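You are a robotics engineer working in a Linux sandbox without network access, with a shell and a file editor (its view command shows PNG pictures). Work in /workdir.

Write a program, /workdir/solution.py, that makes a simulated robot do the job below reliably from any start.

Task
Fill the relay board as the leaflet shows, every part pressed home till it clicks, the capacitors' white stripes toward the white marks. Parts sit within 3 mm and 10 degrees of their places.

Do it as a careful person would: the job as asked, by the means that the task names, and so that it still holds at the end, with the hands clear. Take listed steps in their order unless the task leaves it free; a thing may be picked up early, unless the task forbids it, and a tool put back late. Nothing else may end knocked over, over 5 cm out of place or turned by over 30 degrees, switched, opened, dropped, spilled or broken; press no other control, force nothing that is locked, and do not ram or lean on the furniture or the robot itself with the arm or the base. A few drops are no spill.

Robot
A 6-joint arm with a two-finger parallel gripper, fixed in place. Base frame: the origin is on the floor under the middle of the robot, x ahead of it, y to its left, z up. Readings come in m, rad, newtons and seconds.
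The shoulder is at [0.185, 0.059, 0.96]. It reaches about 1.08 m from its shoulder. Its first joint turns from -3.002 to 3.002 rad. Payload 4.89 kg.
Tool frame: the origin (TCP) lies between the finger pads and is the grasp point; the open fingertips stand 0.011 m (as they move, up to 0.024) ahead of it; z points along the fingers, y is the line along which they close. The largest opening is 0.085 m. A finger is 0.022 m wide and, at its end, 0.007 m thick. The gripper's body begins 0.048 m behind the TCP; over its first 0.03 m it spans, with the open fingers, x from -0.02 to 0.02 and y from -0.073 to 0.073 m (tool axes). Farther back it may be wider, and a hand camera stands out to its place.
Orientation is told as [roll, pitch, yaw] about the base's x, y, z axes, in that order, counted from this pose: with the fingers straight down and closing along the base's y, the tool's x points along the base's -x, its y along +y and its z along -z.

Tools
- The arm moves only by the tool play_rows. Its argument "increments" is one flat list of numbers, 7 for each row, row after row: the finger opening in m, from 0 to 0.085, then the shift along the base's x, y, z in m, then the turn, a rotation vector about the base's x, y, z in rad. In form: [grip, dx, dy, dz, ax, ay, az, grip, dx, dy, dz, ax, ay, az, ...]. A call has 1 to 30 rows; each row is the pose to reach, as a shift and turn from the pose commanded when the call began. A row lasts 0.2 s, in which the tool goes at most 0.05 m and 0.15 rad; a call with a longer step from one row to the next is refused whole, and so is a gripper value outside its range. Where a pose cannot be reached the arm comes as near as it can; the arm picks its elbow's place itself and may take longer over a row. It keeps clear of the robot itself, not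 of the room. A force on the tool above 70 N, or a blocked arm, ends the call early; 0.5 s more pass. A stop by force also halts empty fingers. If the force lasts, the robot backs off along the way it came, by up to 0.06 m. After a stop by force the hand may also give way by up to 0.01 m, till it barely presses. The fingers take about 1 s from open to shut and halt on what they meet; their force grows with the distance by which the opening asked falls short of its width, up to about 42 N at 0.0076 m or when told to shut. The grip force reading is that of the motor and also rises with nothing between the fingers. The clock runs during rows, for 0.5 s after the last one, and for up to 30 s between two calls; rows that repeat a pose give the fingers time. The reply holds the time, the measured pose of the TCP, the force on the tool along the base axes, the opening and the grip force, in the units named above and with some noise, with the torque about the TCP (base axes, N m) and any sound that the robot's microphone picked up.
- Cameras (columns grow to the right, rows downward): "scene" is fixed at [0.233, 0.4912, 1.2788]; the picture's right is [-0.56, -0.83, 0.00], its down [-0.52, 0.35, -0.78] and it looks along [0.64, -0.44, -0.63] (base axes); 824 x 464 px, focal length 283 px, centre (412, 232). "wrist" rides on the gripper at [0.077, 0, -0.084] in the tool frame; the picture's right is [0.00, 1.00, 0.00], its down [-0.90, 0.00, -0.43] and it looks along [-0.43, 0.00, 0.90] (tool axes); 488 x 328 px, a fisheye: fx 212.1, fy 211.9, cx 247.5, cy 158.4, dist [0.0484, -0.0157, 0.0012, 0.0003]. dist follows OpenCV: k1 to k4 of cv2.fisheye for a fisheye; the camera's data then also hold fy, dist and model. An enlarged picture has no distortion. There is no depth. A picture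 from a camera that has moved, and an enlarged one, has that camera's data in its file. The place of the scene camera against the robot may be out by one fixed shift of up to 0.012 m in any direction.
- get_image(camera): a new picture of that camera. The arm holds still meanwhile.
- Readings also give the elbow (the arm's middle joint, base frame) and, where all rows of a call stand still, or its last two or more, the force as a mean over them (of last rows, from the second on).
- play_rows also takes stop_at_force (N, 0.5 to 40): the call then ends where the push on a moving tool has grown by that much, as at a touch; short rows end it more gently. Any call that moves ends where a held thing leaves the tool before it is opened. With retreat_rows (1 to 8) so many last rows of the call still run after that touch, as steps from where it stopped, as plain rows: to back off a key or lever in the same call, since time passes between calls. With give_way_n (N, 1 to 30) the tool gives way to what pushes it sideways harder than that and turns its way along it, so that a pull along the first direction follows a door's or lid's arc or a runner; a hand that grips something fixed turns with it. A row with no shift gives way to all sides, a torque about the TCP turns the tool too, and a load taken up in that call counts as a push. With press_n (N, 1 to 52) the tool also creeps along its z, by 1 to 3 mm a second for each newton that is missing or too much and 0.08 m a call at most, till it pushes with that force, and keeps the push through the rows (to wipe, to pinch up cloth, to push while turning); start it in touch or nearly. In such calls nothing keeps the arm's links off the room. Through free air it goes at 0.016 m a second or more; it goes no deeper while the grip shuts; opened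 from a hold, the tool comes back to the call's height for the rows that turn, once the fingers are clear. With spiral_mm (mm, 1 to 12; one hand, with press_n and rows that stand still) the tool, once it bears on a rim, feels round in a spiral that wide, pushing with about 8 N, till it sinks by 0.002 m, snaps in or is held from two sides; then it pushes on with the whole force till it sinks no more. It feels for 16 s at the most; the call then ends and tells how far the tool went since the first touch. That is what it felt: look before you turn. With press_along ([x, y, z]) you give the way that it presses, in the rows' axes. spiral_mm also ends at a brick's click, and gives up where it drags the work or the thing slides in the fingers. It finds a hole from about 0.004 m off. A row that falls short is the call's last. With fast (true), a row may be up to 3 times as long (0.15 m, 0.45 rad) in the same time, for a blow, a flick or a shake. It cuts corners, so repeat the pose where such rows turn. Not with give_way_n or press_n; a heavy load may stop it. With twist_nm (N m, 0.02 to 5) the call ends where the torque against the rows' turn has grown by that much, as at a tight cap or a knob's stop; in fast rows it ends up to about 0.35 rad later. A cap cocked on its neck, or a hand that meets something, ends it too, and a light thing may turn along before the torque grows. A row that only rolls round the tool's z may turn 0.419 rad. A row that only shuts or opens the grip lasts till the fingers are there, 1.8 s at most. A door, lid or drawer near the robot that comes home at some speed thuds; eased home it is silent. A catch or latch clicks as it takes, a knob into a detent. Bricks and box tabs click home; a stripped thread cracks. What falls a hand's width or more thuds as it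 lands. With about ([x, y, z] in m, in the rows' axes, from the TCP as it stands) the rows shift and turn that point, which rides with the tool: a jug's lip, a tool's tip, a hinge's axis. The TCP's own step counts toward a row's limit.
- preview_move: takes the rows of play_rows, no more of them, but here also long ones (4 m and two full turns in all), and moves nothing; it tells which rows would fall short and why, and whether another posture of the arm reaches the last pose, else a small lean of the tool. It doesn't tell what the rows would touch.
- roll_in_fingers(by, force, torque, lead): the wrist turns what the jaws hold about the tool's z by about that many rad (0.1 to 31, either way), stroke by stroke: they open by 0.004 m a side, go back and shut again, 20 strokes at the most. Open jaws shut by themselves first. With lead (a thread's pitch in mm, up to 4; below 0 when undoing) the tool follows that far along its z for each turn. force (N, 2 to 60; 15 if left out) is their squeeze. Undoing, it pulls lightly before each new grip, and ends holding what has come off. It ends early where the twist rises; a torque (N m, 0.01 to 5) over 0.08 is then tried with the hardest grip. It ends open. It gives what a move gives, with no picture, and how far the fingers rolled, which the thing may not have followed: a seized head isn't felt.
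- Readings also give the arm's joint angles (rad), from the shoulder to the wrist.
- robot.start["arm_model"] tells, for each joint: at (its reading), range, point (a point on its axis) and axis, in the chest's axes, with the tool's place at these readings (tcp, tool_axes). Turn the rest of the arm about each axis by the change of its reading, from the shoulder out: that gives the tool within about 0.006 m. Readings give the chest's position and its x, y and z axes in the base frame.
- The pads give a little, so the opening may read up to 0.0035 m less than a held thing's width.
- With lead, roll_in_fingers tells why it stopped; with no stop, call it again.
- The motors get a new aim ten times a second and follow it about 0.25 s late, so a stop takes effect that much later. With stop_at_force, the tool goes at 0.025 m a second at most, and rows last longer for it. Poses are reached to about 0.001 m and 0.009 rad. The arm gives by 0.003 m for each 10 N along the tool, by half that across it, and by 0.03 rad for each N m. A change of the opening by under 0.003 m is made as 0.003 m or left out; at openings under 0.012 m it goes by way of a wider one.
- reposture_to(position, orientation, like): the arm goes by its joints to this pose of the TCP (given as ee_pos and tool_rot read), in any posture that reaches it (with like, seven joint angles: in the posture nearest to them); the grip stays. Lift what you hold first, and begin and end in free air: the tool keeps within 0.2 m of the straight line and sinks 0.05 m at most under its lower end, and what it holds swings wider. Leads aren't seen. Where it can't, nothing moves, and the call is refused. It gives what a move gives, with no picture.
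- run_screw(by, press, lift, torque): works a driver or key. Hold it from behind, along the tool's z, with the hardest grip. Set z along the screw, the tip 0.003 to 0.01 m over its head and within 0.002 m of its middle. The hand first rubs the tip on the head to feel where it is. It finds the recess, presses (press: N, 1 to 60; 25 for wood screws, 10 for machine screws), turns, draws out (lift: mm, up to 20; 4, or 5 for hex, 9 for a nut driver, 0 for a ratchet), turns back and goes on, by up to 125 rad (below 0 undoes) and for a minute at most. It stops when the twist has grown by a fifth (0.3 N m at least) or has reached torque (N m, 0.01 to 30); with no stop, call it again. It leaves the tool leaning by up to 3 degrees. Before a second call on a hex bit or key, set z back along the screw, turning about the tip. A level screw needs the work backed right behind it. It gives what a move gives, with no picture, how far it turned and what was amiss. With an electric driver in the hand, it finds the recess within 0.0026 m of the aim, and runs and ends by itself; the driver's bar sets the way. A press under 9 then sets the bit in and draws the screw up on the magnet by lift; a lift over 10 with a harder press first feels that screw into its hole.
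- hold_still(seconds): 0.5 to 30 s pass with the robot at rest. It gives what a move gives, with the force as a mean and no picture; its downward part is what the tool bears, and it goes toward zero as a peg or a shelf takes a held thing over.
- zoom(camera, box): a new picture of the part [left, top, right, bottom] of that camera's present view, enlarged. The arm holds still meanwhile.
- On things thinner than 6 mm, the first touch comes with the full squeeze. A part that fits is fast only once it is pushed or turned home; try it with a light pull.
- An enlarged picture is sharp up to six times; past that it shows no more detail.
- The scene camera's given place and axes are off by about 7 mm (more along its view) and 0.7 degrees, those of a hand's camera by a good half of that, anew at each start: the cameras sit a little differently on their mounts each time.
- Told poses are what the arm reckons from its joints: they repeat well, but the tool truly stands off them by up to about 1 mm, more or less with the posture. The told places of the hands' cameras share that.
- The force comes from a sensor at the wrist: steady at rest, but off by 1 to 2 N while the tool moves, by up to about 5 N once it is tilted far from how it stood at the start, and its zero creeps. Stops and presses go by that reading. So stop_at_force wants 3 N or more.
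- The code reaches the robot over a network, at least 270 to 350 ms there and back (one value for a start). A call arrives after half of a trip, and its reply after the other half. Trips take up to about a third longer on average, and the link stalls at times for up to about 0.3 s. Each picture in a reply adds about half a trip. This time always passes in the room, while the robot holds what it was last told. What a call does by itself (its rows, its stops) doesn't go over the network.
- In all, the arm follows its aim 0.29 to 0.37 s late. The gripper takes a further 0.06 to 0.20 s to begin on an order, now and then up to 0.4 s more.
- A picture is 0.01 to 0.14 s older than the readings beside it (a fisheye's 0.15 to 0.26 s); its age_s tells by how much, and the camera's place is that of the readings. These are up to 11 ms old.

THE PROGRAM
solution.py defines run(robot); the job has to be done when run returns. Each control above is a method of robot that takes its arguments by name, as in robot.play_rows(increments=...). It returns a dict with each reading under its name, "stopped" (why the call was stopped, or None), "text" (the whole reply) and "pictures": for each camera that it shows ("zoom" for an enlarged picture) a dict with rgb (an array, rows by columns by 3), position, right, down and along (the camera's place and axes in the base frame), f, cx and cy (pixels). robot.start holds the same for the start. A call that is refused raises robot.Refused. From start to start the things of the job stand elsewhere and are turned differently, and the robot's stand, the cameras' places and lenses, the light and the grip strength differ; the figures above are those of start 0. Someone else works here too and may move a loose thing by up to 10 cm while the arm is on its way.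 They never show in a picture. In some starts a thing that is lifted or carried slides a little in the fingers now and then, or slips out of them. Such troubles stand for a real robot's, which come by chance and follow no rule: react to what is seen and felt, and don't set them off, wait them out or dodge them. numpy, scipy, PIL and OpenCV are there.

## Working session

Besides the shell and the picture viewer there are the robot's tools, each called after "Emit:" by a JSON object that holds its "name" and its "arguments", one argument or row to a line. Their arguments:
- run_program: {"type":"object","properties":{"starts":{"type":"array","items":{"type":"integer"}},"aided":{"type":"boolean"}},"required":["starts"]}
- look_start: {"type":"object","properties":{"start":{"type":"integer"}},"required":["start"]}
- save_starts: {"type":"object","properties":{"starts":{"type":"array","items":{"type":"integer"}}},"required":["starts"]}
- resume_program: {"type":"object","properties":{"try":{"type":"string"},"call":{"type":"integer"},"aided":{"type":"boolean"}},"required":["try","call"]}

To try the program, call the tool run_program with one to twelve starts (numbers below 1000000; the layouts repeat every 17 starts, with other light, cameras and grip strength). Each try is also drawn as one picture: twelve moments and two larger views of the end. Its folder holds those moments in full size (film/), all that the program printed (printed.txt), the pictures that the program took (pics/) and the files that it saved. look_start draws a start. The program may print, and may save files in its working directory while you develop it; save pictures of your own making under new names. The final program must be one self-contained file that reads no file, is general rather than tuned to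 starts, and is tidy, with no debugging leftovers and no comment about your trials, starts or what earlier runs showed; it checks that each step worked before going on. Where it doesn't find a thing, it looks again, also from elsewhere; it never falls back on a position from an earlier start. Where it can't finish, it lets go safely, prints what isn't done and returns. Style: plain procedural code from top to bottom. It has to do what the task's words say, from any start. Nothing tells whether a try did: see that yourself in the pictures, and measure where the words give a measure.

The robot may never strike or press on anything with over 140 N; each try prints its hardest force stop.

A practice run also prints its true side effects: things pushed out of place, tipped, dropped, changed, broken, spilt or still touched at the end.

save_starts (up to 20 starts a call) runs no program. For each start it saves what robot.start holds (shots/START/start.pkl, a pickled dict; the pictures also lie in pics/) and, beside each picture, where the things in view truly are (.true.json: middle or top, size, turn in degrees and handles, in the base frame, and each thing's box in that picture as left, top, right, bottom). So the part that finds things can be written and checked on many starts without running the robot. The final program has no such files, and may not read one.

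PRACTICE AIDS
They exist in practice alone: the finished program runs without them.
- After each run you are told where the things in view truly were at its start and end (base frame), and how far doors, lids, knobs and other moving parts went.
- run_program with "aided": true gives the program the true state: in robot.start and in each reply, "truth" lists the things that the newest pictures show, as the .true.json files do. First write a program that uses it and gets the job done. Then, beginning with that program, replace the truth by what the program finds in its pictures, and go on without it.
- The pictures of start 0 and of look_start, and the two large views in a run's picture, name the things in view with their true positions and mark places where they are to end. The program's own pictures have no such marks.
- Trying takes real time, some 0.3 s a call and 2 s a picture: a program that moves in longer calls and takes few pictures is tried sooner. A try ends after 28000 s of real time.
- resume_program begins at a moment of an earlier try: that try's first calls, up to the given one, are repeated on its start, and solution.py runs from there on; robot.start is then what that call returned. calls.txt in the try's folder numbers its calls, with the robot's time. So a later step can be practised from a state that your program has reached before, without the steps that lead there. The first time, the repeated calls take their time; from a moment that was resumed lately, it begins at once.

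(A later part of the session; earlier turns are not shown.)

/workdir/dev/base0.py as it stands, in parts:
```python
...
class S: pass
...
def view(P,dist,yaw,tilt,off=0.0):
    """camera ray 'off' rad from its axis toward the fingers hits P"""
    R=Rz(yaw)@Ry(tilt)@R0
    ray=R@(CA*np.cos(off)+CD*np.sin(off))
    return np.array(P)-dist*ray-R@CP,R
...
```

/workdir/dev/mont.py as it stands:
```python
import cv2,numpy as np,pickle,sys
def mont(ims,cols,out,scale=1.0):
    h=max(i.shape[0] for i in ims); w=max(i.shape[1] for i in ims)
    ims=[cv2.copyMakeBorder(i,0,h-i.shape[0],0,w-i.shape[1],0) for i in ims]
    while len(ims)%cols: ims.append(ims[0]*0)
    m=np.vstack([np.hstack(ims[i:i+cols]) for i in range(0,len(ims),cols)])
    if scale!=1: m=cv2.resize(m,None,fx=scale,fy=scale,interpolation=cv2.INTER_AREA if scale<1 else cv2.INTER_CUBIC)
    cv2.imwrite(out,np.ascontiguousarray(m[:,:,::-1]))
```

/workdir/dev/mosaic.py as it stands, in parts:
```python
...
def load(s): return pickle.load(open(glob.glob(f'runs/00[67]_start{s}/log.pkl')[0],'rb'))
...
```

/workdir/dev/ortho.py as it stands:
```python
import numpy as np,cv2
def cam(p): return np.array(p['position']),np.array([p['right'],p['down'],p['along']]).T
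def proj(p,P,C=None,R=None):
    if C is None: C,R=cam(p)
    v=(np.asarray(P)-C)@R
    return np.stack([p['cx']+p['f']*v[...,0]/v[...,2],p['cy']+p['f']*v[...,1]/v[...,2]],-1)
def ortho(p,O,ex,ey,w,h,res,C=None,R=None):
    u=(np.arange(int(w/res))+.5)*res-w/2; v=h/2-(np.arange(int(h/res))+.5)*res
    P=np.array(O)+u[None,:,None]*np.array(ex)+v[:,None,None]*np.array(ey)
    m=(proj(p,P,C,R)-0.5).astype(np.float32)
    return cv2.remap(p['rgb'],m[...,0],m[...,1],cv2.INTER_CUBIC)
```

View /workdir/v/a.png

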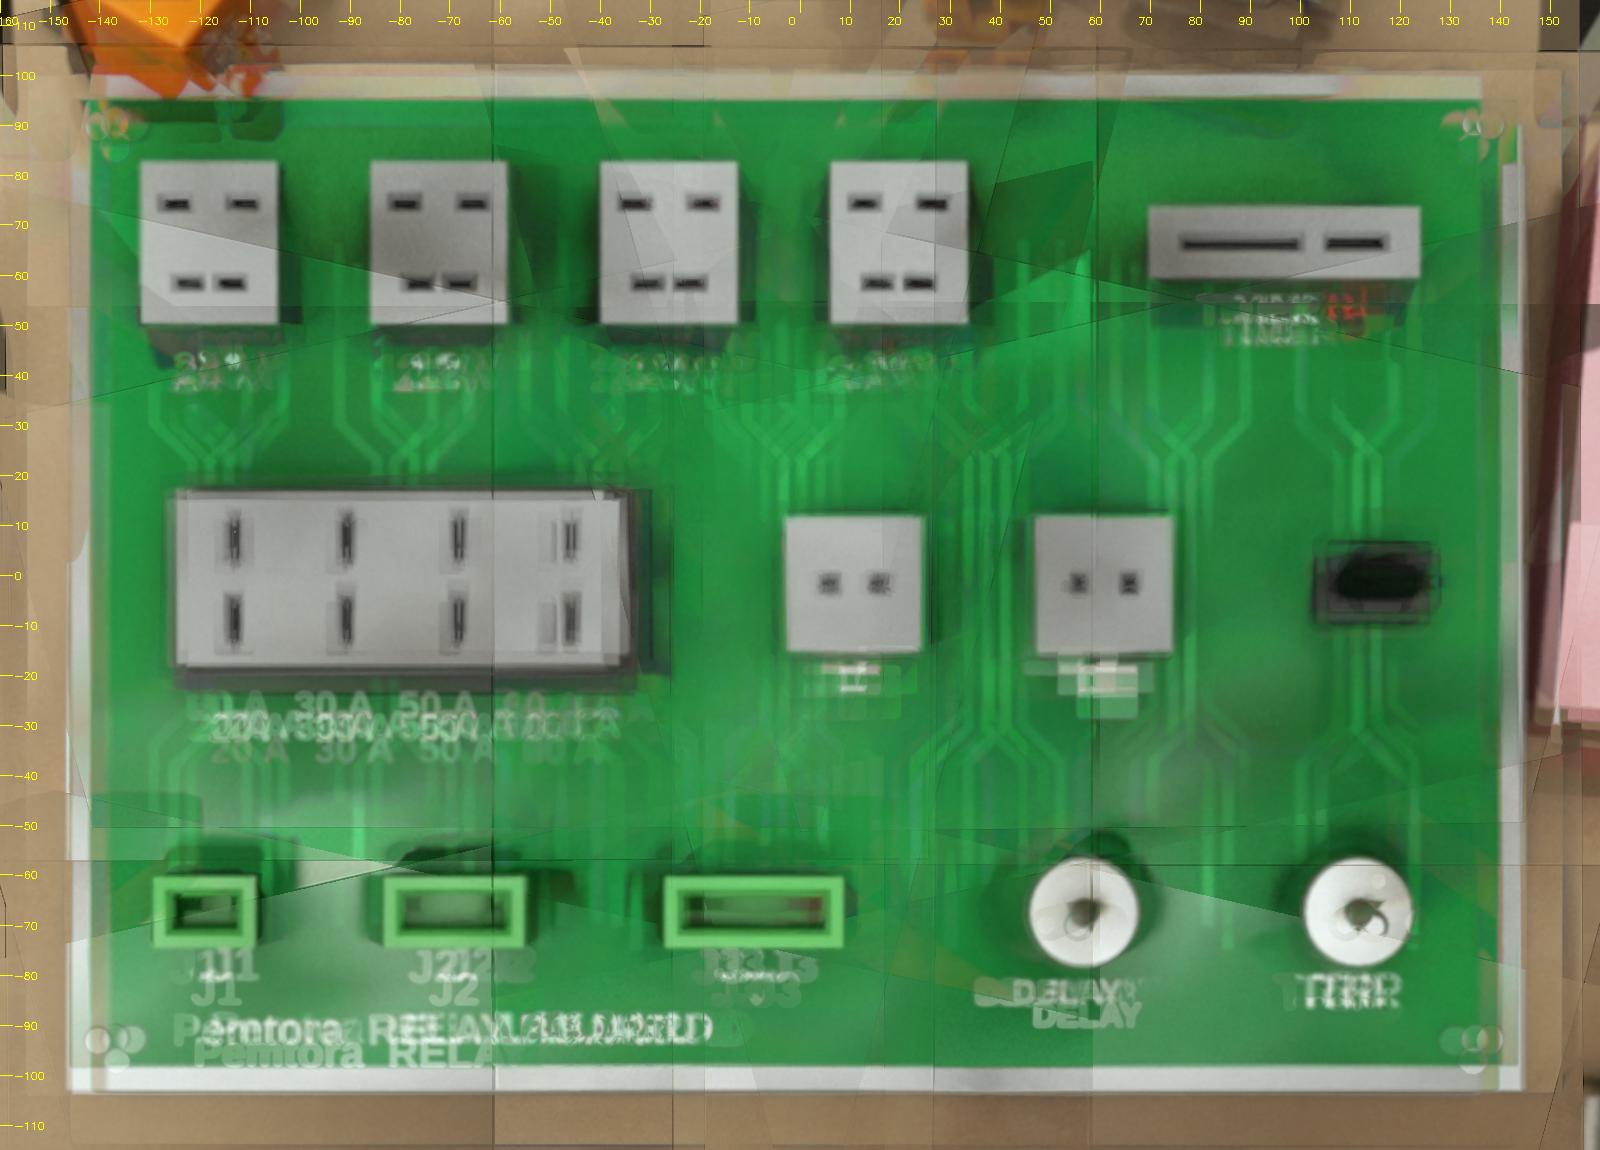

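```bash
cd /workdir; mkdir -p src; cat > src/a_head.py <<'E'
"""Fill the relay board: find each part, stand it up, set it in its socket and press it home.

Lengths are in millimetres, angles in radians, and poses are 4 x 4 matrices.
"""
from types import SimpleNamespace as Record

import cv2
import numpy as np
from scipy.spatial.transform import Rotation

cv2.setNumThreads(1)


# ---------------------------------------------------------------- geometry

X, Y, Z = np.eye(3)
DEG = np.pi / 180


def unit(v):
    return v / np.maximum(np.linalg.norm(v, axis=-1, keepdims=True), 1e-9)


def turn(vector):
    return Rotation.from_rotvec(vector).as_matrix()


def turn_between(a, b):
    """Rotation vector that takes the orientation of pose a to that of pose b."""
    return Rotation.from_matrix(b[:3, :3] @ a[:3, :3].T).as_rotvec()


def pose(position=(0, 0, 0), axes=None):
    result = np.eye(4)
    result[:3, 3] = position
    if axes is not None:
        result[:3, :3] = axes
    return result


def inverse(a):
    return np.linalg.inv(a)


def apply(a, points):
    return np.asarray(points) @ a[:3, :3].T + a[:3, 3]


def shifted(a, vector):
    return pose(vector) @ a


def nudged(a, twist):
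    """Pose a after a small shift and turn that are given in its own axes."""
    return a @ pose(twist[:3], turn(twist[3:]))


def twist_between(a, b):
    change = inverse(a) @ b
    return np.r_[change[:3, 3], Rotation.from_matrix(change[:3, :3]).as_rotvec()]


def distance(a, b):
    return np.linalg.norm(a[:3, 3] - b[:3, 3])


def angle(a, b):
    return np.linalg.norm(turn_between(a, b))


def span(start, end, step):
    """Middles of equal pieces, each about one step long."""
    count = max(1, round(abs(end - start) / step))
    return start + (np.arange(count) + 0.5) * (end - start) / count


E
cat > src/b_shape.py <<'E'
# ---------------------------------------------------------------- shapes

def block(colour, x, y, z, width, depth, height, rounding=0.0):
    """A box centred on x, y that rises from z. One without thickness is a printed mark."""
    low = np.array([x - width / 2, y - depth / 2, z], float)
    return Record(colour=colour, low=low, high=low + [width, depth, height], rounding=rounding, barrel=False)


def barrel(colour, x, y, z, diameter, height, rounding=0.0):
    solid = block(colour, x, y, z, diameter, diameter, height, rounding)
    solid.barrel = True
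    return solid


def block_edges(solid, step):
    """Rows of point, tangent, the two face normals, rounding and side for the edges of a box."""
    rows, axes = [], np.eye(3)
    low, high = solid.low + solid.rounding, solid.high - solid.rounding
    flat = high - low < 1e-6
    for i in np.flatnonzero(high - low > 1.9):
        j, k = (i + 1) % 3, (i + 2) % 3
        for sj in (-1, 1):
            for sk in (-1, 1):
                first, second = sj * axes[j], sk * axes[k]
                if flat[j] or flat[k]:
                    first = second = first if flat[j] else second
                    if first @ (low + high + Z) < 0:
                        continue
                for along in span(low[i] + 0.3, high[i] - 0.3, step):
                    point = np.zeros(3)
                    point[[i, j, k]] = along, (high if sj > 0 else low)[j], (high if sk > 0 else low)[k]
                    rows.append([*point, *axes[i], *first, *second, solid.rounding, 0])
    return rows


def barrel_edges(solid, step):
    """The same for the rims and the two side outlines of a cylinder."""
    rows, middle, radius = [], (solid.low + solid.high) / 2, (solid.high[0] - solid.low[0]) / 2
    for z, face in ((solid.low[2] + solid.rounding, -Z), (solid.high[2] - solid.rounding, Z)):
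        for a in span(0, 2 * np.pi, step / radius):
            out = np.array([np.cos(a), np.sin(a), 0])
            point = np.r_[middle[:2], z] + out * (radius - solid.rounding)
            rows.append([*point, *np.cross(Z, out), *out, *face, solid.rounding, 0])
    if solid.high[2] - solid.low[2] > 1.9:
        for z in span(solid.low[2] + 1, solid.high[2] - 1, step):
            rows += [[*middle[:2], z, *Z, *Z, *Z, radius, side] for side in (-1, 1)]
    return rows


def shape(solids, step=1.5):
    """Solids in one frame, with points along all of their edges."""
    rows = [np.reshape((barrel_edges if s.barrel else block_edges)(s, step), (-1, 14)) for s in solids]
    owner = np.concatenate([np.full(len(r), i) for i, r in enumerate(rows)])
    low, high = np.array([s.low for s in solids]), np.array([s.high for s in solids])
    return Record(solids=solids, edges=np.vstack(rows), owner=owner, lows=low, highs=high,
                  barrels=np.array([s.barrel for s in solids]), low=low.min(0), high=high.max(0))


def cast(form, origins, rays, inset=0.0):
    """How far each ray runs before it enters each solid; infinite where it misses."""
    origins, rays = np.broadcast_arrays(origins, rays)
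    origins, rays = origins[:, None], np.where(abs(rays) < 1e-9, 1e-9, rays)[:, None]
    lows, highs = form.lows + inset, form.highs - inset
    a, b = (lows - origins) / rays, (highs - origins) / rays
    near, far = np.minimum(a, b), np.maximum(a, b)
    enter = np.maximum(np.maximum(near[..., 0], near[..., 1]), near[..., 2])
    leave = np.minimum(np.minimum(far[..., 0], far[..., 1]), far[..., 2])
    for i in np.flatnonzero(form.barrels):
        offset, flat = origins[:, 0, :2] - (lows[i, :2] + highs[i, :2]) / 2, rays[:, 0, :2]
        square = (flat ** 2).sum(1)
        middle = -(offset * flat).sum(1) / square
        room = ((highs[i, 0] - lows[i, 0]) / 2) ** 2 - ((offset + middle[:, None] * flat) ** 2).sum(1)
        half = np.sqrt(np.maximum(room, 0) / square)
        enter[:, i] = np.maximum(enter[:, i], middle - half)
        leave[:, i] = np.where(room > 0, np.minimum(leave[:, i], middle + half), -1)
    hit = (leave >= enter - 1e-6) & (leave > 0) & (highs >= lows).all(1)
    return np.where(hit, enter, np.inf)


def hidden(points, eye, things):
    """Which of the points lie behind one of the things, each a shape with its pose."""
    result = np.zeros(len(points), bool)
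    for form, at in things:
        back = inverse(at)
        start = apply(back, points)
        result |= (cast(form, start, apply(back, eye) - start, 0.3) < 1).any(1)
    return result


def seen_edges(form, eye):
    """Edge points of a shape that face an eye in its own frame.

    Gives their numbers, places, tangents and outward directions, and which are outlines.
    """
    point, tangent, first, second = (form.edges[:, i:i + 3] for i in (0, 3, 6, 9))
    radius, side = form.edges[:, 12], form.edges[:, 13]
    sight = unit(eye - point)
    facing_first, facing_second = (first * sight).sum(1) > 0.03, (second * sight).sum(1) > 0.03
    across = unit(np.cross(tangent, sight))
    across *= np.where(side != 0, side, np.sign((across * (first + second)).sum(1)))[:, None]
    outline = (facing_first != facing_second) | (side != 0)
    outward = np.where(outline[:, None], across, unit(first + second))
    point = point + radius[:, None] * outward
    index = np.flatnonzero(facing_first | facing_second | (side != 0))
    start = point[index] + 0.05 * outward[index]
    blocked = cast(form, start, eye - start, 0.1) < 1
    blocked[np.arange(len(index)), form.owner[index]] = False
    index = index[~blocked.any(1)]
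    return index, point[index], tangent[index], outward[index], outline[index]


E
cat > src/d_edge.py <<'E'
# ---------------------------------------------------------------- fitting shapes to pictures

def project(view, points):
    """Pixel places (column, row) and depths of points in the base frame."""
    local = (points - view.camera[:3, 3]) @ view.camera[:3, :3]
    depth = np.maximum(local[..., 2], 1.0)
    return view.f * local[..., :2] / depth[..., None] + view.centre, depth


def inside(view, pixels, margin=2):
    return ((pixels > margin) & (pixels < np.array(view.rgb.shape[1::-1]) - 1 - margin)).all(-1)


def sample(image, pixels):
    flat = pixels.reshape(len(pixels), -1, 2).astype(np.float32)
    values = cv2.remap(image, flat, None, cv2.INTER_LINEAR, borderMode=cv2.BORDER_REPLICATE)
    return values.reshape(pixels.shape[:-1] + image.shape[2:])


def edge_strength(view, pixels, along, across, offsets):
    """Contrast across lines through the pixels, at the given offsets, whatever the brightness."""
    grid = (pixels[:, None, None] + offsets[None, :, None, None] * across[:, None, None]
            + np.array([-2.5, 0, 2.5])[None, None, :, None] * along[:, None, None])
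    profile = sample(view.smooth, grid).mean(2)
    slope = np.gradient(profile, offsets, axis=1)
    level = profile.mean(1, keepdims=True)
    slope /= 0.5 * level + 0.5 * level.mean(2, keepdims=True) + 10
    grey = slope.mean(2, keepdims=True)
    return np.sqrt(grey[..., 0] ** 2 + 3 * ((slope - grey) ** 2).sum(2))


def match_edges(form, at, view, reach, others=()):
    """Pair the visible edge points of a shape with picture edges no more than reach away."""
    eye = view.camera[:3, 3]
    index, local, tangent, outward, outline = seen_edges(form, apply(inverse(at), eye))
    world = apply(at, local)
    pixels, depth = project(view, world)
    keep = inside(view, pixels, 5) & ~hidden(world, eye, [*view.hand, *others])
    if keep.sum() < 3:
        return None
    index, local, tangent, outline, world, pixels, depth = (
        a[keep] for a in (index, local, tangent, outline, world, pixels, depth))
    along = unit(project(view, world + 0.1 * tangent @ at[:3, :3].T)[0] - pixels)
    across = along[:, ::-1] * [-1, 1]
    scale = depth / view.f
    limit = max(reach / np.median(scale), 1.6)
    offsets = np.linspace(-1, 1, 2 * int(min(limit, 11) + 2) + 1) * (limit + 1.5)
    strength = edge_strength(view, pixels, along, across, offsets)
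    left, middle, right = strength[:, :-2], strength[:, 1:-1], strength[:, 2:]
    merit = np.sqrt(middle) * np.exp(-0.7 * (offsets[1:-1] / limit) ** 2) * ((middle >= left) & (middle >= right))
    best = np.arange(len(index)), merit.argmax(1)
    left, middle, right = left[best], middle[best], right[best]
    fraction = np.clip(0.5 * (right - left) / np.maximum(2 * middle - left - right, 1e-6), -0.5, 0.5)
    error = (offsets[1:-1][best[1]] + fraction * (offsets[1] - offsets[0])) * scale
    clarity = np.where(merit[best] > 0, middle ** 2 / (middle ** 2 + 0.035 ** 2), 0)
    slant = ((pixels - view.centre) * across).sum(1) / view.f
    normal = np.c_[across, -slant] @ view.camera[:3, :3].T
    soft = ~outline & (form.edges[index, 12] > 0)
    return Record(index=index, local=local, world=world, pixels=pixels, normal=normal, error=error, scale=scale,
                  clarity=clarity, weight=clarity * np.where(soft, 0.2, 1.0), soft=soft)


def solve(rows, errors, weights, tolerance, stiffness, pull):
    """Robust least squares, with a spring of the given stiffness that pulls toward a prior."""
    step = np.zeros(rows.shape[1])
    for widen in (2.0, 1.3, 1.0, 1.0):
        w = weights / (1 + ((errors - rows @ step) / (tolerance * widen)) ** 2) ** 2
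        step = np.linalg.solve((rows.T * w) @ rows + stiffness, (rows.T * w) @ errors + stiffness @ pull)
    return step


def refine(form, at, views, reaches, give, others=(), prior=None):
    """Slide a shape onto the picture edges. give is the 6 x 6 stiffness that holds it to the prior."""
    prior = at if prior is None else prior
    for reach in reaches:
        matches = [m for m in (match_edges(form, at, v, reach, others) for v in views) if m]
        if not matches:
            break
        normal = np.vstack([m.normal for m in matches]) @ at[:3, :3]
        local = np.vstack([m.local for m in matches])
        error, weight, scale = (np.concatenate([getattr(m, k) for m in matches]) for k in ("error", "weight", "scale"))
        rows = np.c_[normal, np.cross(local, normal)]
        at = nudged(at, solve(rows, error, weight, np.maximum(0.5 * reach, 0.8 * scale), give,
                              twist_between(at, prior)))
    return at


E
cat > dev/lib.py <<'E'
import sys,glob,pickle,time,json; sys.path.insert(0,'/workdir/dev')
from mont import mont
for _f in sorted(glob.glob('/workdir/src/*.py')): exec(compile(open(_f).read(),_f,'exec'),globals())
np.set_printoptions(precision=2,suppress=True,linewidth=170)
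def oldview(p,cal=np.zeros(6)):
    cam=pose(np.array(p['position'])*1e3,Rotation.from_matrix(np.array([p['right'],p['down'],p['along']]).T).as_matrix())
    tool=pose(np.array(p['ee_pos'])*1e3,Rotation.from_euler('xyz',p['tool_rot']).as_matrix()@np.diag([-1.,1,-1]))
    return Record(rgb=p['rgb'],smooth=cv2.GaussianBlur(p['rgb'].astype(np.float32),(0,0),0.8),told=cam,camera=nudged(cam,cal),f=p['f'],centre=np.array([p['cx'],p['cy']])-0.5,hand=[],tool=tool,opening=p['grip']*1e3,tag=p['tag'])
CAL0=np.array([-3.77,-0.16,4.88,-8.89e-3,8.14e-3,0.68e-3])
def draw(view,things,crop=None,size=None,gain=True):
    im=view.rgb.astype(np.float32); k=1; o=np.zeros(2)
    if crop is not None:
        c,d=project(view,np.array(crop[0],float)); h=crop[1]*view.f/d; k=size/(2*h); o=c-h
        im=cv2.warpAffine(im,np.array([[k,0,-o[0]*k],[0,k,-o[1]*k]]),(size,size),flags=cv2.INTER_CUBIC)
    if gain: im=im*min(3,230/max(np.percentile(im,98),1))
    im=np.ascontiguousarray(np.clip(im,0,255).astype(np.uint8))
    for form,at in things:
        i,P,_,_,_=seen_edges(form,apply(inverse(at),view.camera[:3,3]))
        for u in (project(view,apply(at,P))[0]-o)*k: cv2.circle(im,(int(u[0]*16),int(u[1]*16)),12,(0,255,255),-1,cv2.LINE_AA,4)
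    return im
def measure(make,x0,insts,reaches=(2,1.5,1,0.7,0.5,0.4,0.4),freeviews=0.1,fixpose=False,step=1.5):
    """insts: list of [pose,views]; fits dims + poses + small per-view camera corrections"""
    names=list(x0); x=np.array([x0[n] for n in names],float)
    for reach in reaches:
        form=shape(make(**dict(zip(names,x))),step); Fs=[]
        for j in range(len(x)):
            for e in (1e-4,-1e-4):
                y=x.copy(); y[j]+=e; g=shape(make(**dict(zip(names,y))),step)
                if len(g.edges)==len(form.edges): break
            Fs.append((g.edges-form.edges)/e)
        nv=sum(len(i[1]) for i in insts); n=len(x)+6*len(insts)+6*nv; R=[];E=[];W=[]; c=len(x)+6*len(insts); pull=np.zeros(n); cs=[]
        for ii,(at,views) in enumerate(insts):
            for v in views:
                if not hasattr(v,'cam0'): v.cam0=v.camera.copy()
                pull[c:c+6]=twist_between(v.camera,v.cam0); cs.append((v,c))
                m=match_edges(form,at,v,reach)
                if m:
                    i,_,_,out,_=seen_edges(form,apply(inverse(at),v.camera[:3,3])); out=out[np.searchsorted(i,m.index)]
                    nl=m.normal@at[:3,:3]; r=np.zeros((len(nl),n))
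                    for j,F in enumerate(Fs): r[:,j]=((F[m.index,:3]+F[m.index,12:13]*out)*nl).sum(1)
                    r[:,len(x)+6*ii:len(x)+6*ii+6]=np.c_[nl,np.cross(m.local,nl)]
                    nc=m.normal@v.camera[:3,:3]; pc=apply(inverse(v.camera),m.world)
                    r[:,c:c+6]=-np.c_[nc,np.cross(pc,nc)]
                    R.append(r);E.append(m.error);W.append(m.weight)
                c+=6
        R=np.vstack(R);E=np.concatenate(E);W=np.concatenate(W)
        K=np.diag(np.r_[np.full(len(x),0.3),np.tile([1e-2]*3+[1]*3,len(insts))*(1e9 if fixpose else 1),np.tile(np.r_[[1]*3,[2e5]*3]*(0.5/freeviews)**2,nv)])
        s=solve(R,E,W,0.5*reach,K,pull); x+=s[:len(x)]
        for ii in range(len(insts)): insts[ii][0]=nudged(insts[ii][0],s[len(x)+6*ii:len(x)+6*ii+6])
        for v,c in cs: v.camera=nudged(v.camera,s[c:c+6])
    print(' '.join(f'{a}={b:.2f}' for a,b in zip(names,x)),'| med',np.median(abs(E[W>.3])).round(3))
    return dict(zip(names,x)),shape(make(**dict(zip(names,x))),step)
E
cat > dev/m_board.py <<'E'
from lib import *
V=[oldview(p,CAL0) for p in pickle.load(open('runs/005_start0/log.pkl','rb')) if p['tag']=='board']
def make(**k):
    k=Record(**k); z=16.4; S=[block('m',k.plx,k.ply,0,k.plw,k.pld,k.plh),block('g',0,0,z-1.6,k.w,k.d,1.6)]
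    for i in range(4):
        x=getattr(k,f'r{i}'); S.append(block('s',x,k.ry,z,k.rw,k.rd,k.rh))
    S+=[block('s',k.tx,k.ty,z,k.tw,k.td,k.th),block('k',k.fx,k.fy,z,k.lw,k.ld,k.lh),block('s',k.fx,k.fy,z+k.lh,k.fw,k.fd,k.fh-k.lh)]
    S+=[block('s',x,k.cy,z,k.cw,k.cd,k.ch) for x in (k.c0,k.c1)]
    S+=[block('k',k.hx,k.hy,z,k.hw,k.hd,k.hh),block('k',k.hx,k.hy,z+k.hh,k.pw,k.pd,k.ph-k.hh)]
    S+=[block('g',x,k.jy,z,w,k.jd,k.jh) for x,w in ((k.j0,k.w0),(k.j1,k.w1),(k.j2,k.w2))]
    for x in (k.k0,k.k1): S+=[barrel('m',x,k.ky,z,k.kd,k.kh),barrel('m',x,k.ky,z+k.kh,k.sd,k.sh)]
    return S
x0=dict(plx=0,ply=0,plw=304,pld=214,plh=4,w=290,d=200,r0=-120,r1=-74,r2=-28,r3=18,ry=68,rw=27.6,rd=32.6,rh=9,tx=95,ty=68,tw=54.4,td=14.4,th=9,fx=-81,fy=0,lw=96,ld=42,lh=3,fw=90,fd=36,fh=12,c0=9,c1=59,cy=0,cw=27.5,cd=27.5,ch=8,hx=112,hy=0,hw=24,hd=16,hh=3,pw=14,pd=5,ph=21,j0=-121,j1=-71,j2=-11,jy=-66,w0=21,w1=28.5,w2=36,jd=14.4,jh=9,k0=55,k1=110,ky=-66,kd=22,kh=8,sd=6,sh=14)
at=pose([652-1.3,28-1.8,740],np.array([-Y,X,Z]).T)
I=[[at,V]]
x,form=measure(make,x0,I,reaches=(3,3,2,2,1.5,1,1,.7,.7),step=3)
print(I[0][0]); pickle.dump((x,I[0][0],[v.camera for v in V]),open('dev/board0.pkl','wb'))
mont([draw(V[i],[(form,I[0][0])],crop=(apply(I[0][0],c),h),size=480) for i,c,h in [(5,[-80,0,25],60),(9,[90,20,25],55),(15,[90,-35,25],55),(1,[-80,-60,25],75)]],4,'v/a.png')
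E
PYTHONPATH=dev python3 dev/m_board.py
```

```text
Traceback (most recent call last):
  File "/workdir/dev/m_board.py", line 1, in <module>
    from lib import *
  File "/workdir/dev/lib.py", line 2, in <module>
    from mont import mont
  File "/workdir/dev/mont.py", line 1, in <module>
    import cv2,numpy as np,pickle,sys
ModuleNotFoundError: No module named 'cv2'
```

View /workdir/v/a.png

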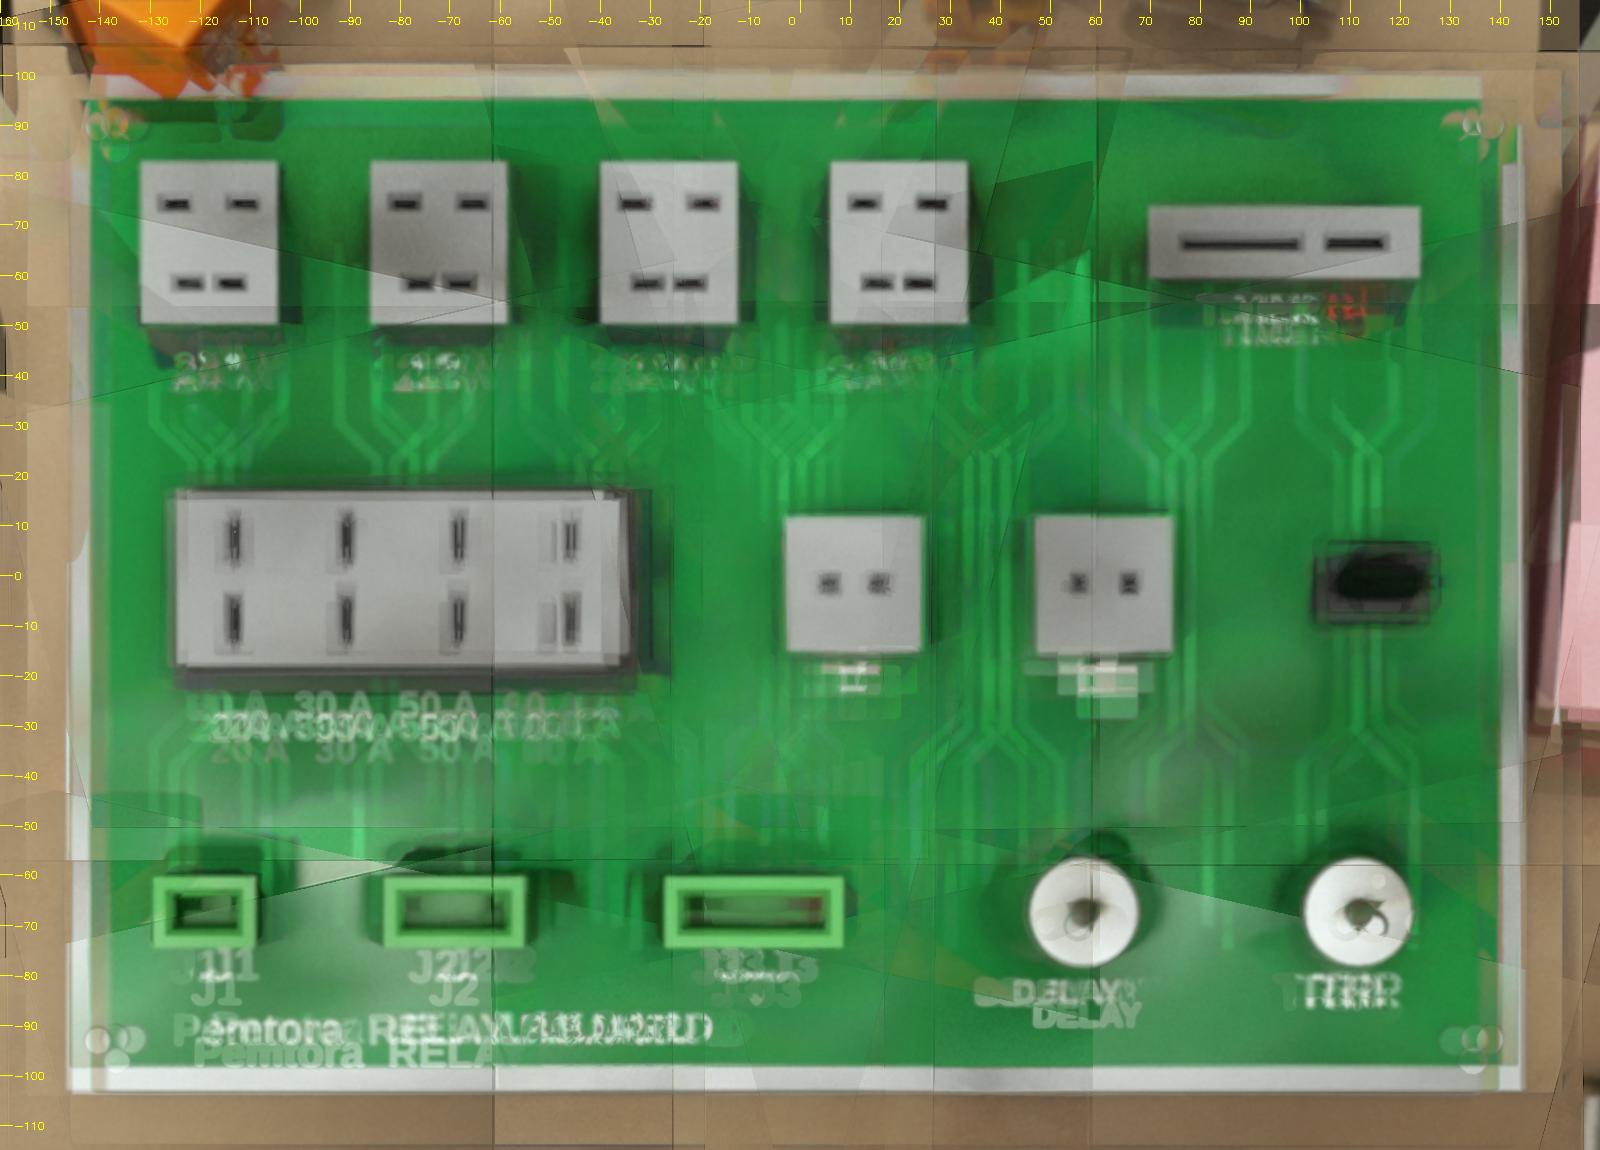

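```bash
cd /workdir
python3 dev/m_board.py
```

```text
plx=0.02 ply=0.07 plw=303.61 pld=218.76 plh=5.08 w=294.30 d=199.27 r0=-119.58 r1=-73.60 r2=-27.58 r3=18.46 ry=68.25 rw=27.49 rd=32.30 rh=8.74 tx=95.44 ty=68.18 tw=54.39 td=14.42 th=8.91 fx=-80.60 fy=0.23 lw=96.09 ld=42.07 lh=2.38 fw=88.28 fd=34.39 fh=13.02 c0=9.49 c1=59.46 cy=0.24 cw=27.39 cd=27.32 ch=7.42 hx=114.45 hy=0.22 hw=23.76 hd=13.59 hh=3.63 pw=14.83 pd=4.86 ph=22.28 j0=-120.58 j1=-70.56 j2=-10.60 jy=-65.75 w0=20.31 w1=27.96 w2=35.61 jd=14.19 jh=8.99 k0=55.43 k1=110.38 ky=-65.77 kd=21.57 kh=8.86 sd=5.72 sh=16.61 | med 0.089
[[  0.     1.    -0.   650.38]
 [ -1.     0.    -0.    26.61]
 [ -0.     0.     1.   740.07]
 [  0.     0.     0.     1.  ]]
```

```bash
cd /workdir; sed -i 's/plw=304,pld=214,plh=4,w=290,d=200/plw=314,pld=220,plh=5,w=294,d=200/' dev/m_board.py; python3 dev/m_board.py
```

```text
plx=1.12 ply=0.07 plw=316.10 pld=218.86 plh=4.90 w=294.27 d=199.22 r0=-119.55 r1=-73.57 r2=-27.54 r3=18.50 ry=68.22 rw=27.49 rd=32.30 rh=8.75 tx=95.47 ty=68.16 tw=54.39 td=14.42 th=8.86 fx=-80.56 fy=0.19 lw=96.03 ld=42.05 lh=2.48 fw=88.28 fd=34.38 fh=13.04 c0=9.52 c1=59.50 cy=0.22 cw=27.40 cd=27.33 ch=7.37 hx=114.50 hy=0.20 hw=23.73 hd=13.61 hh=3.50 pw=14.84 pd=4.85 ph=22.18 j0=-120.53 j1=-70.52 j2=-10.57 jy=-65.78 w0=20.31 w1=27.96 w2=35.61 jd=14.20 jh=8.94 k0=55.47 k1=110.44 ky=-65.80 kd=21.59 kh=8.71 sd=5.72 sh=16.68 | med 0.088
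[[  0.     1.    -0.   650.4 ]
 [ -1.     0.     0.    26.64]
 [  0.     0.     1.   740.11]
 [  0.     0.     0.     1.  ]]
```

View /workdir/v/a.png

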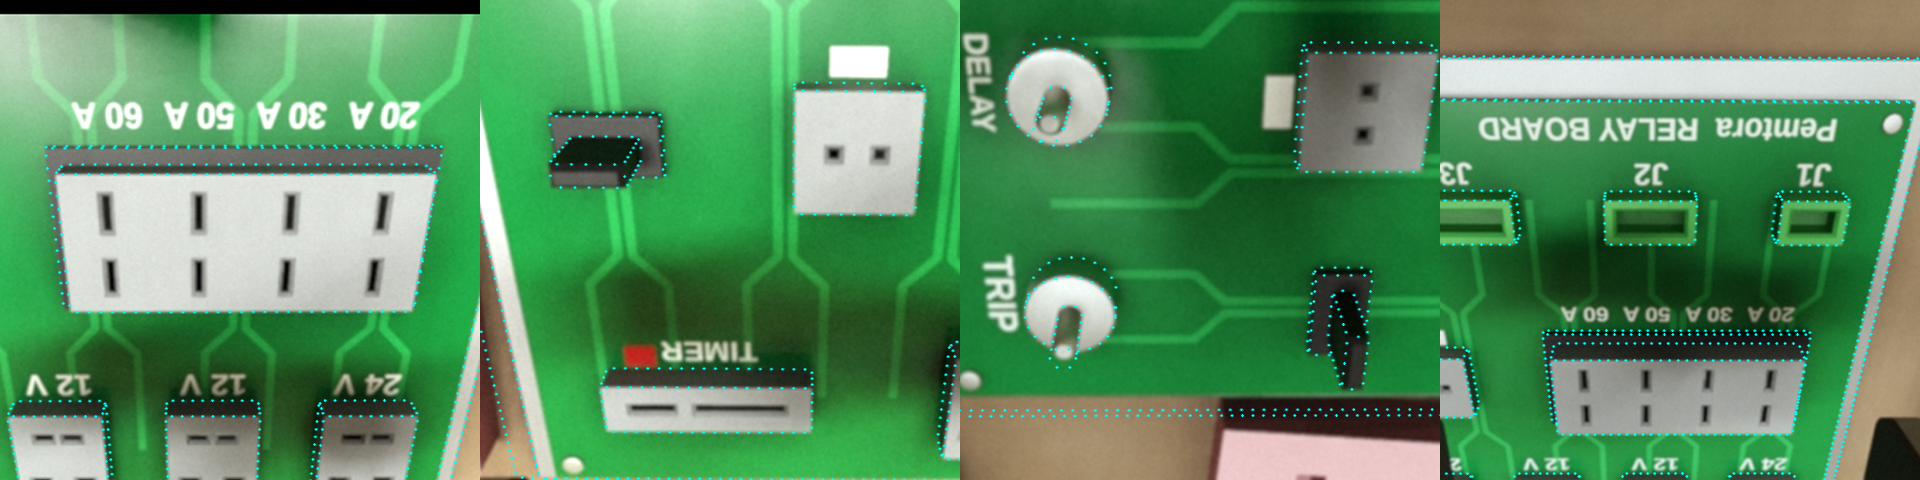

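```bash
cd /workdir; python3 - <<'E'
s=open('dev/m_board.py').read()
s=s.replace("plw=314,pld=220,plh=5,w=294,d=200,r0=-120,r1=-74,r2=-28,r3=18","plw=310,pld=220,plh=5,w=290,d=200,r0=-118,r1=-72,r2=-26,r3=20,a=6.75,b=4.25,c=8,pw_=6.6,pd_=3.6,fp=22,fq=8,fsw=4,fsd=11,cp=5,cs=4.5,t0=-8.5,tw0=25,t1=14.3,tw1=13,td0=4,jw=3,jdd=9.5").replace("tx=95","tx=97").replace("fx=-81","fx=-79").replace("c0=9,c1=59","c0=11,c1=61").replace("hx=112","hx=116").replace("j0=-121,j1=-71,j2=-11","j0=-119,j1=-69,j2=-9").replace("k0=55,k1=110","k0=57,k1=112").replace("652-1.3,28-1.8","650.6,28.2").replace("z=16.4","z=16.6").replace("fw=90,fd=36,fh=12","fw=88.3,fd=34.4,fh=13").replace("pw=14,pd=5,ph=21","pw=15,pd=5,ph=22").replace("hd=16","hd=14")
s=s.replace("    return S","""    for i in range(4):
        S+=[block('k',getattr(k,f'r{i}')+sx*dx,k.ry+dy,z+k.rh,k.pw_,k.pd_,0) for sx in (-1,1) for dx,dy in ((k.a,k.c),(k.b,-k.c))]
        S+=[block('k',k.fx+(i-1.5)*k.fp,k.fy+s*k.fq,z+k.fh,k.fsw,k.fsd,0) for s in (-1,1)]
    S+=[block('k',x+s*k.cp,k.cy,z+k.ch,k.cs,k.cs,0) for x in (k.c0,k.c1) for s in (-1,1)]
    S+=[block('k',k.tx+x,k.ty,z+k.th,w,k.td0,0) for x,w in ((k.t0,k.tw0),(k.t1,k.tw1))]
    S+=[block('g',x,k.jy,z+k.jh,w-k.jw,k.jdd,0) for x,w in ((k.j0,k.w0),(k.j1,k.w1),(k.j2,k.w2))]
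    return S""").replace("reaches=(3,3,2,2,1.5,1,1,.7,.7)","reaches=(2,1.5,1,1,.7,.7,.5)").replace('jw=3,','jw=4.5,')
open('dev/m_board.py','w').write(s)
E
python3 dev/m_board.py
cat > dev/m_foam.py <<'E'
from lib import *
from ortho import ortho
L=pickle.load(open('runs/005_start0/log.pkl','rb'))
ims=[]
for tag,c in (('foamL',[0.657,0.32]),('foamR',[0.675,-0.235])):
    p=[p for p in L if p['tag']==tag][0]; v=oldview(p,CAL0)
    ims.append(ortho(p,[*c,0.754],[0,-1,0],[1,0,0],0.24,0.16,0.00033333,v.camera[:3,3]/1e3,v.camera[:3,:3]))
mont(ims,2,'v/b.png')
E
python3 dev/m_foam.py
```

```text
plx=0.01 ply=0.07 plw=308.88 pld=218.99 plh=4.87 w=289.04 d=199.17 r0=-117.04 r1=-71.06 r2=-25.03 r3=20.98 a=6.82 b=4.25 c=7.83 pw_=6.56 pd_=1.78 fp=21.80 fq=8.02 fsw=1.93 fsd=9.69 cp=4.99 cs=3.71 t0=-8.68 tw0=24.65 t1=14.41 tw1=12.79 td0=2.28 jw=5.00 jdd=9.28 ry=68.09 rw=27.50 rd=32.35 rh=8.71 tx=97.96 ty=68.04 tw=54.43 td=14.47 th=8.81 fx=-78.02 fy=0.13 lw=96.09 ld=42.14 lh=2.20 fw=88.31 fd=34.42 fh=12.70 c0=12.01 c1=61.97 cy=0.11 cw=27.41 cd=27.37 ch=7.29 hx=116.96 hy=0.11 hw=23.69 hd=13.58 hh=3.55 pw=14.83 pd=4.86 ph=22.09 j0=-118.03 j1=-68.04 j2=-8.07 jy=-65.87 w0=20.37 w1=27.99 w2=35.65 jd=14.23 jh=8.75 k0=57.93 k1=112.89 ky=-65.89 kd=21.59 kh=8.59 sd=5.76 sh=16.49 | med 0.092
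[[  0.     1.    -0.   650.45]
 [ -1.     0.    -0.    29.14]
 [ -0.     0.     1.   740.02]
 [  0.     0.     0.     1.  ]]
```

View /workdir/v/b.png

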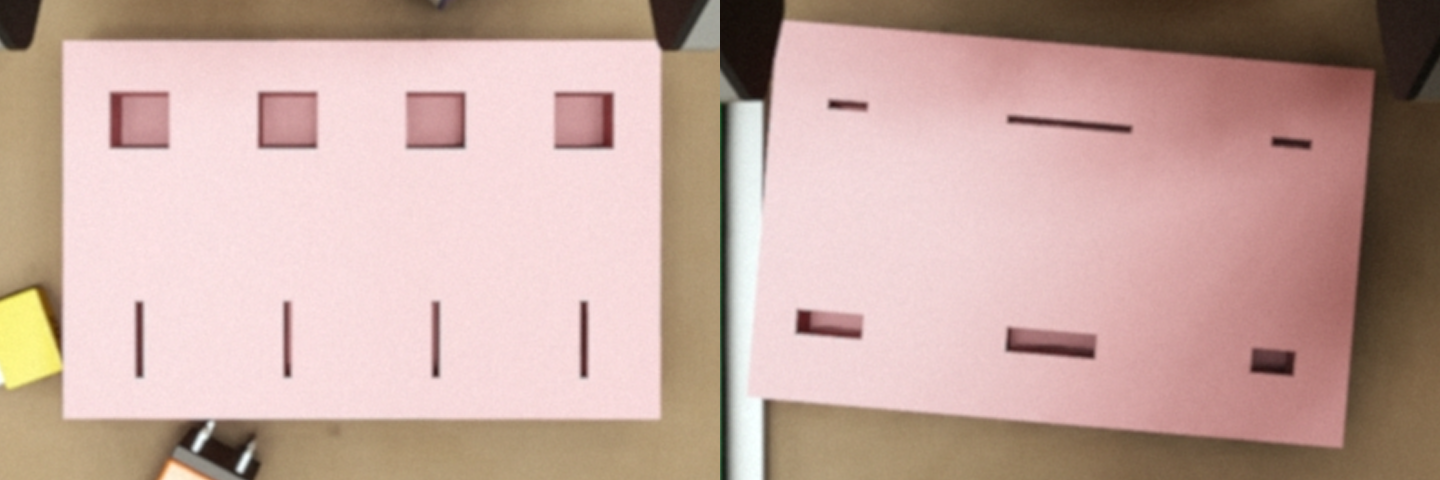

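```bash
cd /workdir
cat > dev/m_parts.py <<'E'
from lib import *
L=pickle.load(open('runs/005_start0/log.pkl','rb'))
def views(t): return [oldview(p,CAL0) for p in L if p['tag']==t]
def sc(form,at,V):
    s=0
    for v in V:
        m=match_edges(form,at,v,1.0)
        if m: s+=(m.weight*np.exp(-(m.error/.4)**2)-0.25*~m.soft).sum()
    return s
G=np.diag([.02]*3+[300,300,300])
def brute(form,c,V,ups,yaws):
    best=[]
    for up in ups:
        up=np.array(up,float); R=np.eye(3) if up[2] else np.array([Z,np.cross(up,Z),up])
        for yaw in yaws:
            Rr=turn(Z*yaw*DEG)@R; at=pose(np.array(c)-Rr@(form.low+form.high)/2,Rr)
            at=refine(form,at,V[:3],(4,2.5,1.5,1),G); best.append((sc(form,at,V[:3]),len(best),at))
    best.sort(reverse=True); print([round(b[0]) for b in best[:5]]); return best[0][2]
def relay(bw,bd,bh,w,d,h,a,b,c,pw,pt,pl,my,mw,md):
    return [block('k',0,0,0,bw,bd,bh,.5),block('b',0,0,bh-1,w,d,h-bh+1,1),block('w',0,my,h,mw,md,0)]+[block('m',s*x,y,-pl,pw,pt,pl) for s in (-1,1) for x,y in ((a,c),(b,-c))]
def fuse(w,d,h,y,bw,bt,bl): return [block('r',0,0,0,w,d,h,.9)]+[block('m',0,s*y,-bl,bt,bw,bl) for s in (-1,1)]
def timer(w,d,h,x0,w0,x1,w1,t,l,mx,mw,md): return [block('c',0,0,0,w,d,h,1.2),block('m',x0,0,-l,w0,t,l),block('m',x1,0,-l,w1,t,l),block('r',mx,0,h,mw,md,0)]
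def cap(D,h,x,t,l,sy,sw,z0,z1): return [barrel('p',0,0,0,D,h,.6),block('w',0,-sy+.5,z0,sw,1,z1-z0)]+[block('m',s*x,0,-l,t,t,l) for s in (-1,1)]
def plug(w,d,h,tw,td,l,p,hz,hw,hh): return [block('g',0,0,0,w,d,h,.9),block('m',0,0,-l,tw,td,l)]+[block('k',(i-1.5)*p,-d/2,hz,hw,0,hh) for i in range(4)]
def sink(w,d,h,t,cd,sw,sd): return [block('y',x*(w-t)/2,0,0,t,d,h) for x in (-1,-1/3,1/3,1)]+[block('y',0,0,0,w-.01,cd,h),block('k',0,0,-.02,sw,sd,0)]
def knob(D,h): return [barrel('w',0,0,0,D,h,.6)]
def cover(w,d,h): return [block('w',0,0,0,w,d,h,1.5)]
def foamL(w,d,h,p,y,pw,pd,fy,fw,fd): return [block('p',0,0,0,w,d,h)]+[block('k',(i-1.5)*p,yy,h,a,b,0) for i in range(4) for yy,a,b in ((y,pw,pd),(fy,fw,fd))]
def foamR(w,d,h,cx,y,cw,cd,tw,td,tx,py,x3,x4,x2,w3,w4,w2,pd): return [block('p',0,0,0,w,d,h)]+[block('k',x,yy,h,a,b,0) for x,yy,a,b in ((-cx,y,cw,cd),(cx,y,cw,cd),(tx,y,tw,td),(x3,py,w3,pd),(x4,py,w4,pd),(x2,py,w2,pd))]
yaws=range(0,360,15)
J=[('relay',relay,dict(bw=22,bd=28,bh=5,w=21,d=27,h=34,a=6.8,b=4.25,c=8,pw=4.5,pt=1.5,pl=9,my=-10,mw=10,md=3),[714,492,751],[X,-X],yaws),
('fuse',fuse,dict(w=9,d=29,h=21,y=8,bw=8,bt=1.5,bl=11),[502,460,744.5],[X],yaws),
('timer',timer,dict(w=50,d=16,h=38,x0=-8.7,w0=24,x1=14.4,w1=12,t=2,l=8,mx=18,mw=9,md=10),[762,-366,748],[Y,-Y],yaws),
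('cap',cap,dict(D=24.5,h=39,x=5,t=2,l=6,sy=12.5,sw=9,z0=1,z1=39),[659,-402,752],[X,-X],yaws),
('plug4',plug,dict(w=32.4,d=15,h=19,tw=29,td=7,l=7,p=7.62,hz=5,hw=4.5,hh=6),[829,-279,747.5],[-Y],yaws),
('sink',sink,dict(w=22,d=25,h=30,t=1.5,cd=10,sw=16,sd=6),[797,-5,751],[X],yaws),
('knob',knob,dict(D=20,h=18),[515,-325,749],[Z],[0]),
('cover',cover,dict(w=95,d=41,h=37),[531,268,758.5],[Z],[-98]),
('foamL',foamL,dict(w=196,d=124,h=16,p=49,y=36,pw=19.3,pd=18.3,fy=-36,fw=2.8,fd=25),[660.5,319.3,748],[Z],[-90]),
('foamR',foamR,dict(w=196,d=124,h=16,cx=73.5,y=36,cw=13,cd=3,tw=41,td=3,tx=0,py=-36,x3=-75,x4=0,x2=75,w3=22,w4=29.5,w2=14.3,pd=8),[677,-229,748],[Z],[-95])]
if __name__=='__main__':
  ims=[];res={}
  for tag,make,x0,c,ups,yw in J:
    V=views(tag)
    if tag=='cover': V=V[2:]
    form=shape(make(**x0)); at=brute(form,c,V,ups,yw); I=[[at,V]]; print(tag,end=' ')
    x,form=measure(make,x0,I,reaches=(2,1.5,1,.7,.5,.4,.4),freeviews=.3,step=1.0); at=I[0][0]; print('   ',apply(at,(form.low+form.high)/2),at[2,:3])
    c=apply(at,(form.low+form.high)/2); r=np.linalg.norm(form.high-form.low)/2+2
    ims+=[draw(v,[(shape(make(**x),2),at)],crop=(c,r),size=380) for v in V[1:3]]; res[tag]=(x,at)
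  mont(ims[:16],4,'v/a.png'); pickle.dump(res,open('dev/parts0.pkl','wb'))
E
python3 dev/m_parts.py
```

```text
[185, 182, 149, 147, 62]
relay bw=22.00 bd=27.83 bh=5.12 w=21.26 d=27.78 h=34.80 a=6.81 b=4.22 c=7.99 pw=4.85 pt=1.60 pl=7.64 my=-9.06 mw=9.76 md=0.00 | med 0.032
    [714.46 491.27 751.38] [1. 0. 0.]
[200, 199, 199, 7, -4]
fuse w=9.10 d=28.96 h=20.82 y=8.01 bw=8.20 bt=0.03 bl=12.15 | med 0.04
    [502.7  459.51 745.09] [ 1.   -0.   -0.02]
[249, 248, 224, 224, 29]
timer w=49.95 d=15.78 h=37.89 x0=-8.69 w0=23.29 x1=14.42 w1=11.28 t=0.41 l=8.17 mx=18.38 mw=8.31 md=11.24 | med 0.035
    [ 762.36 -367.21  748.36] [-0.    1.   -0.01]
[186, 185, 154, 149, 85]
cap D=25.24 h=39.51 x=5.05 t=2.19 l=5.80 sy=11.50 sw=10.28 z0=1.26 z1=39.32 | med 0.059
    [ 659.33 -402.43  752.98] [ 1.   -0.01 -0.  ]
[293, 291, 152, 70, 49]
plug4 w=32.23 d=15.19 h=18.84 tw=28.50 td=7.06 l=6.64 p=7.59 hz=4.88 hw=4.43 hh=6.01 | med 0.028
    [ 828.37 -279.78  747.93] [-0. -1. -0.]
[287, 287, 287, 287, 133]
sink w=21.56 d=25.13 h=30.17 t=1.91 cd=10.65 sw=16.00 sd=6.00 | med 0.064
    [797.37  -6.17 751.39] [1. 0. 0.]
[-26]
knob D=19.07 h=19.16 | med 0.122
    [ 512.06 -325.8   751.56] [0.03 0.01 1.  ]
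[230]
cover w=95.12 d=40.92 h=37.33 | med 0.047
    [531.64 267.66 758.33] [-0.  0.  1.]
[1063]
foamL w=196.31 d=124.40 h=17.29 p=48.63 y=35.94 pw=19.29 pd=18.55 fy=-35.99 fw=2.40 fd=24.95 | med 0.043
    [660.54 319.29 749.64] [ 0. -0.  1.]
[959]
foamR w=196.18 d=124.27 h=17.19 cx=72.91 y=36.02 cw=12.91 cd=2.88 tw=40.93 td=2.55 tx=-0.06 py=-35.90 x3=-72.94 x4=-0.06 x2=72.87 w3=21.58 w4=29.26 w2=14.07 pd=7.74 | med 0.045
    [ 676.74 -228.99  750.01] [-0.  0.  1.]
```

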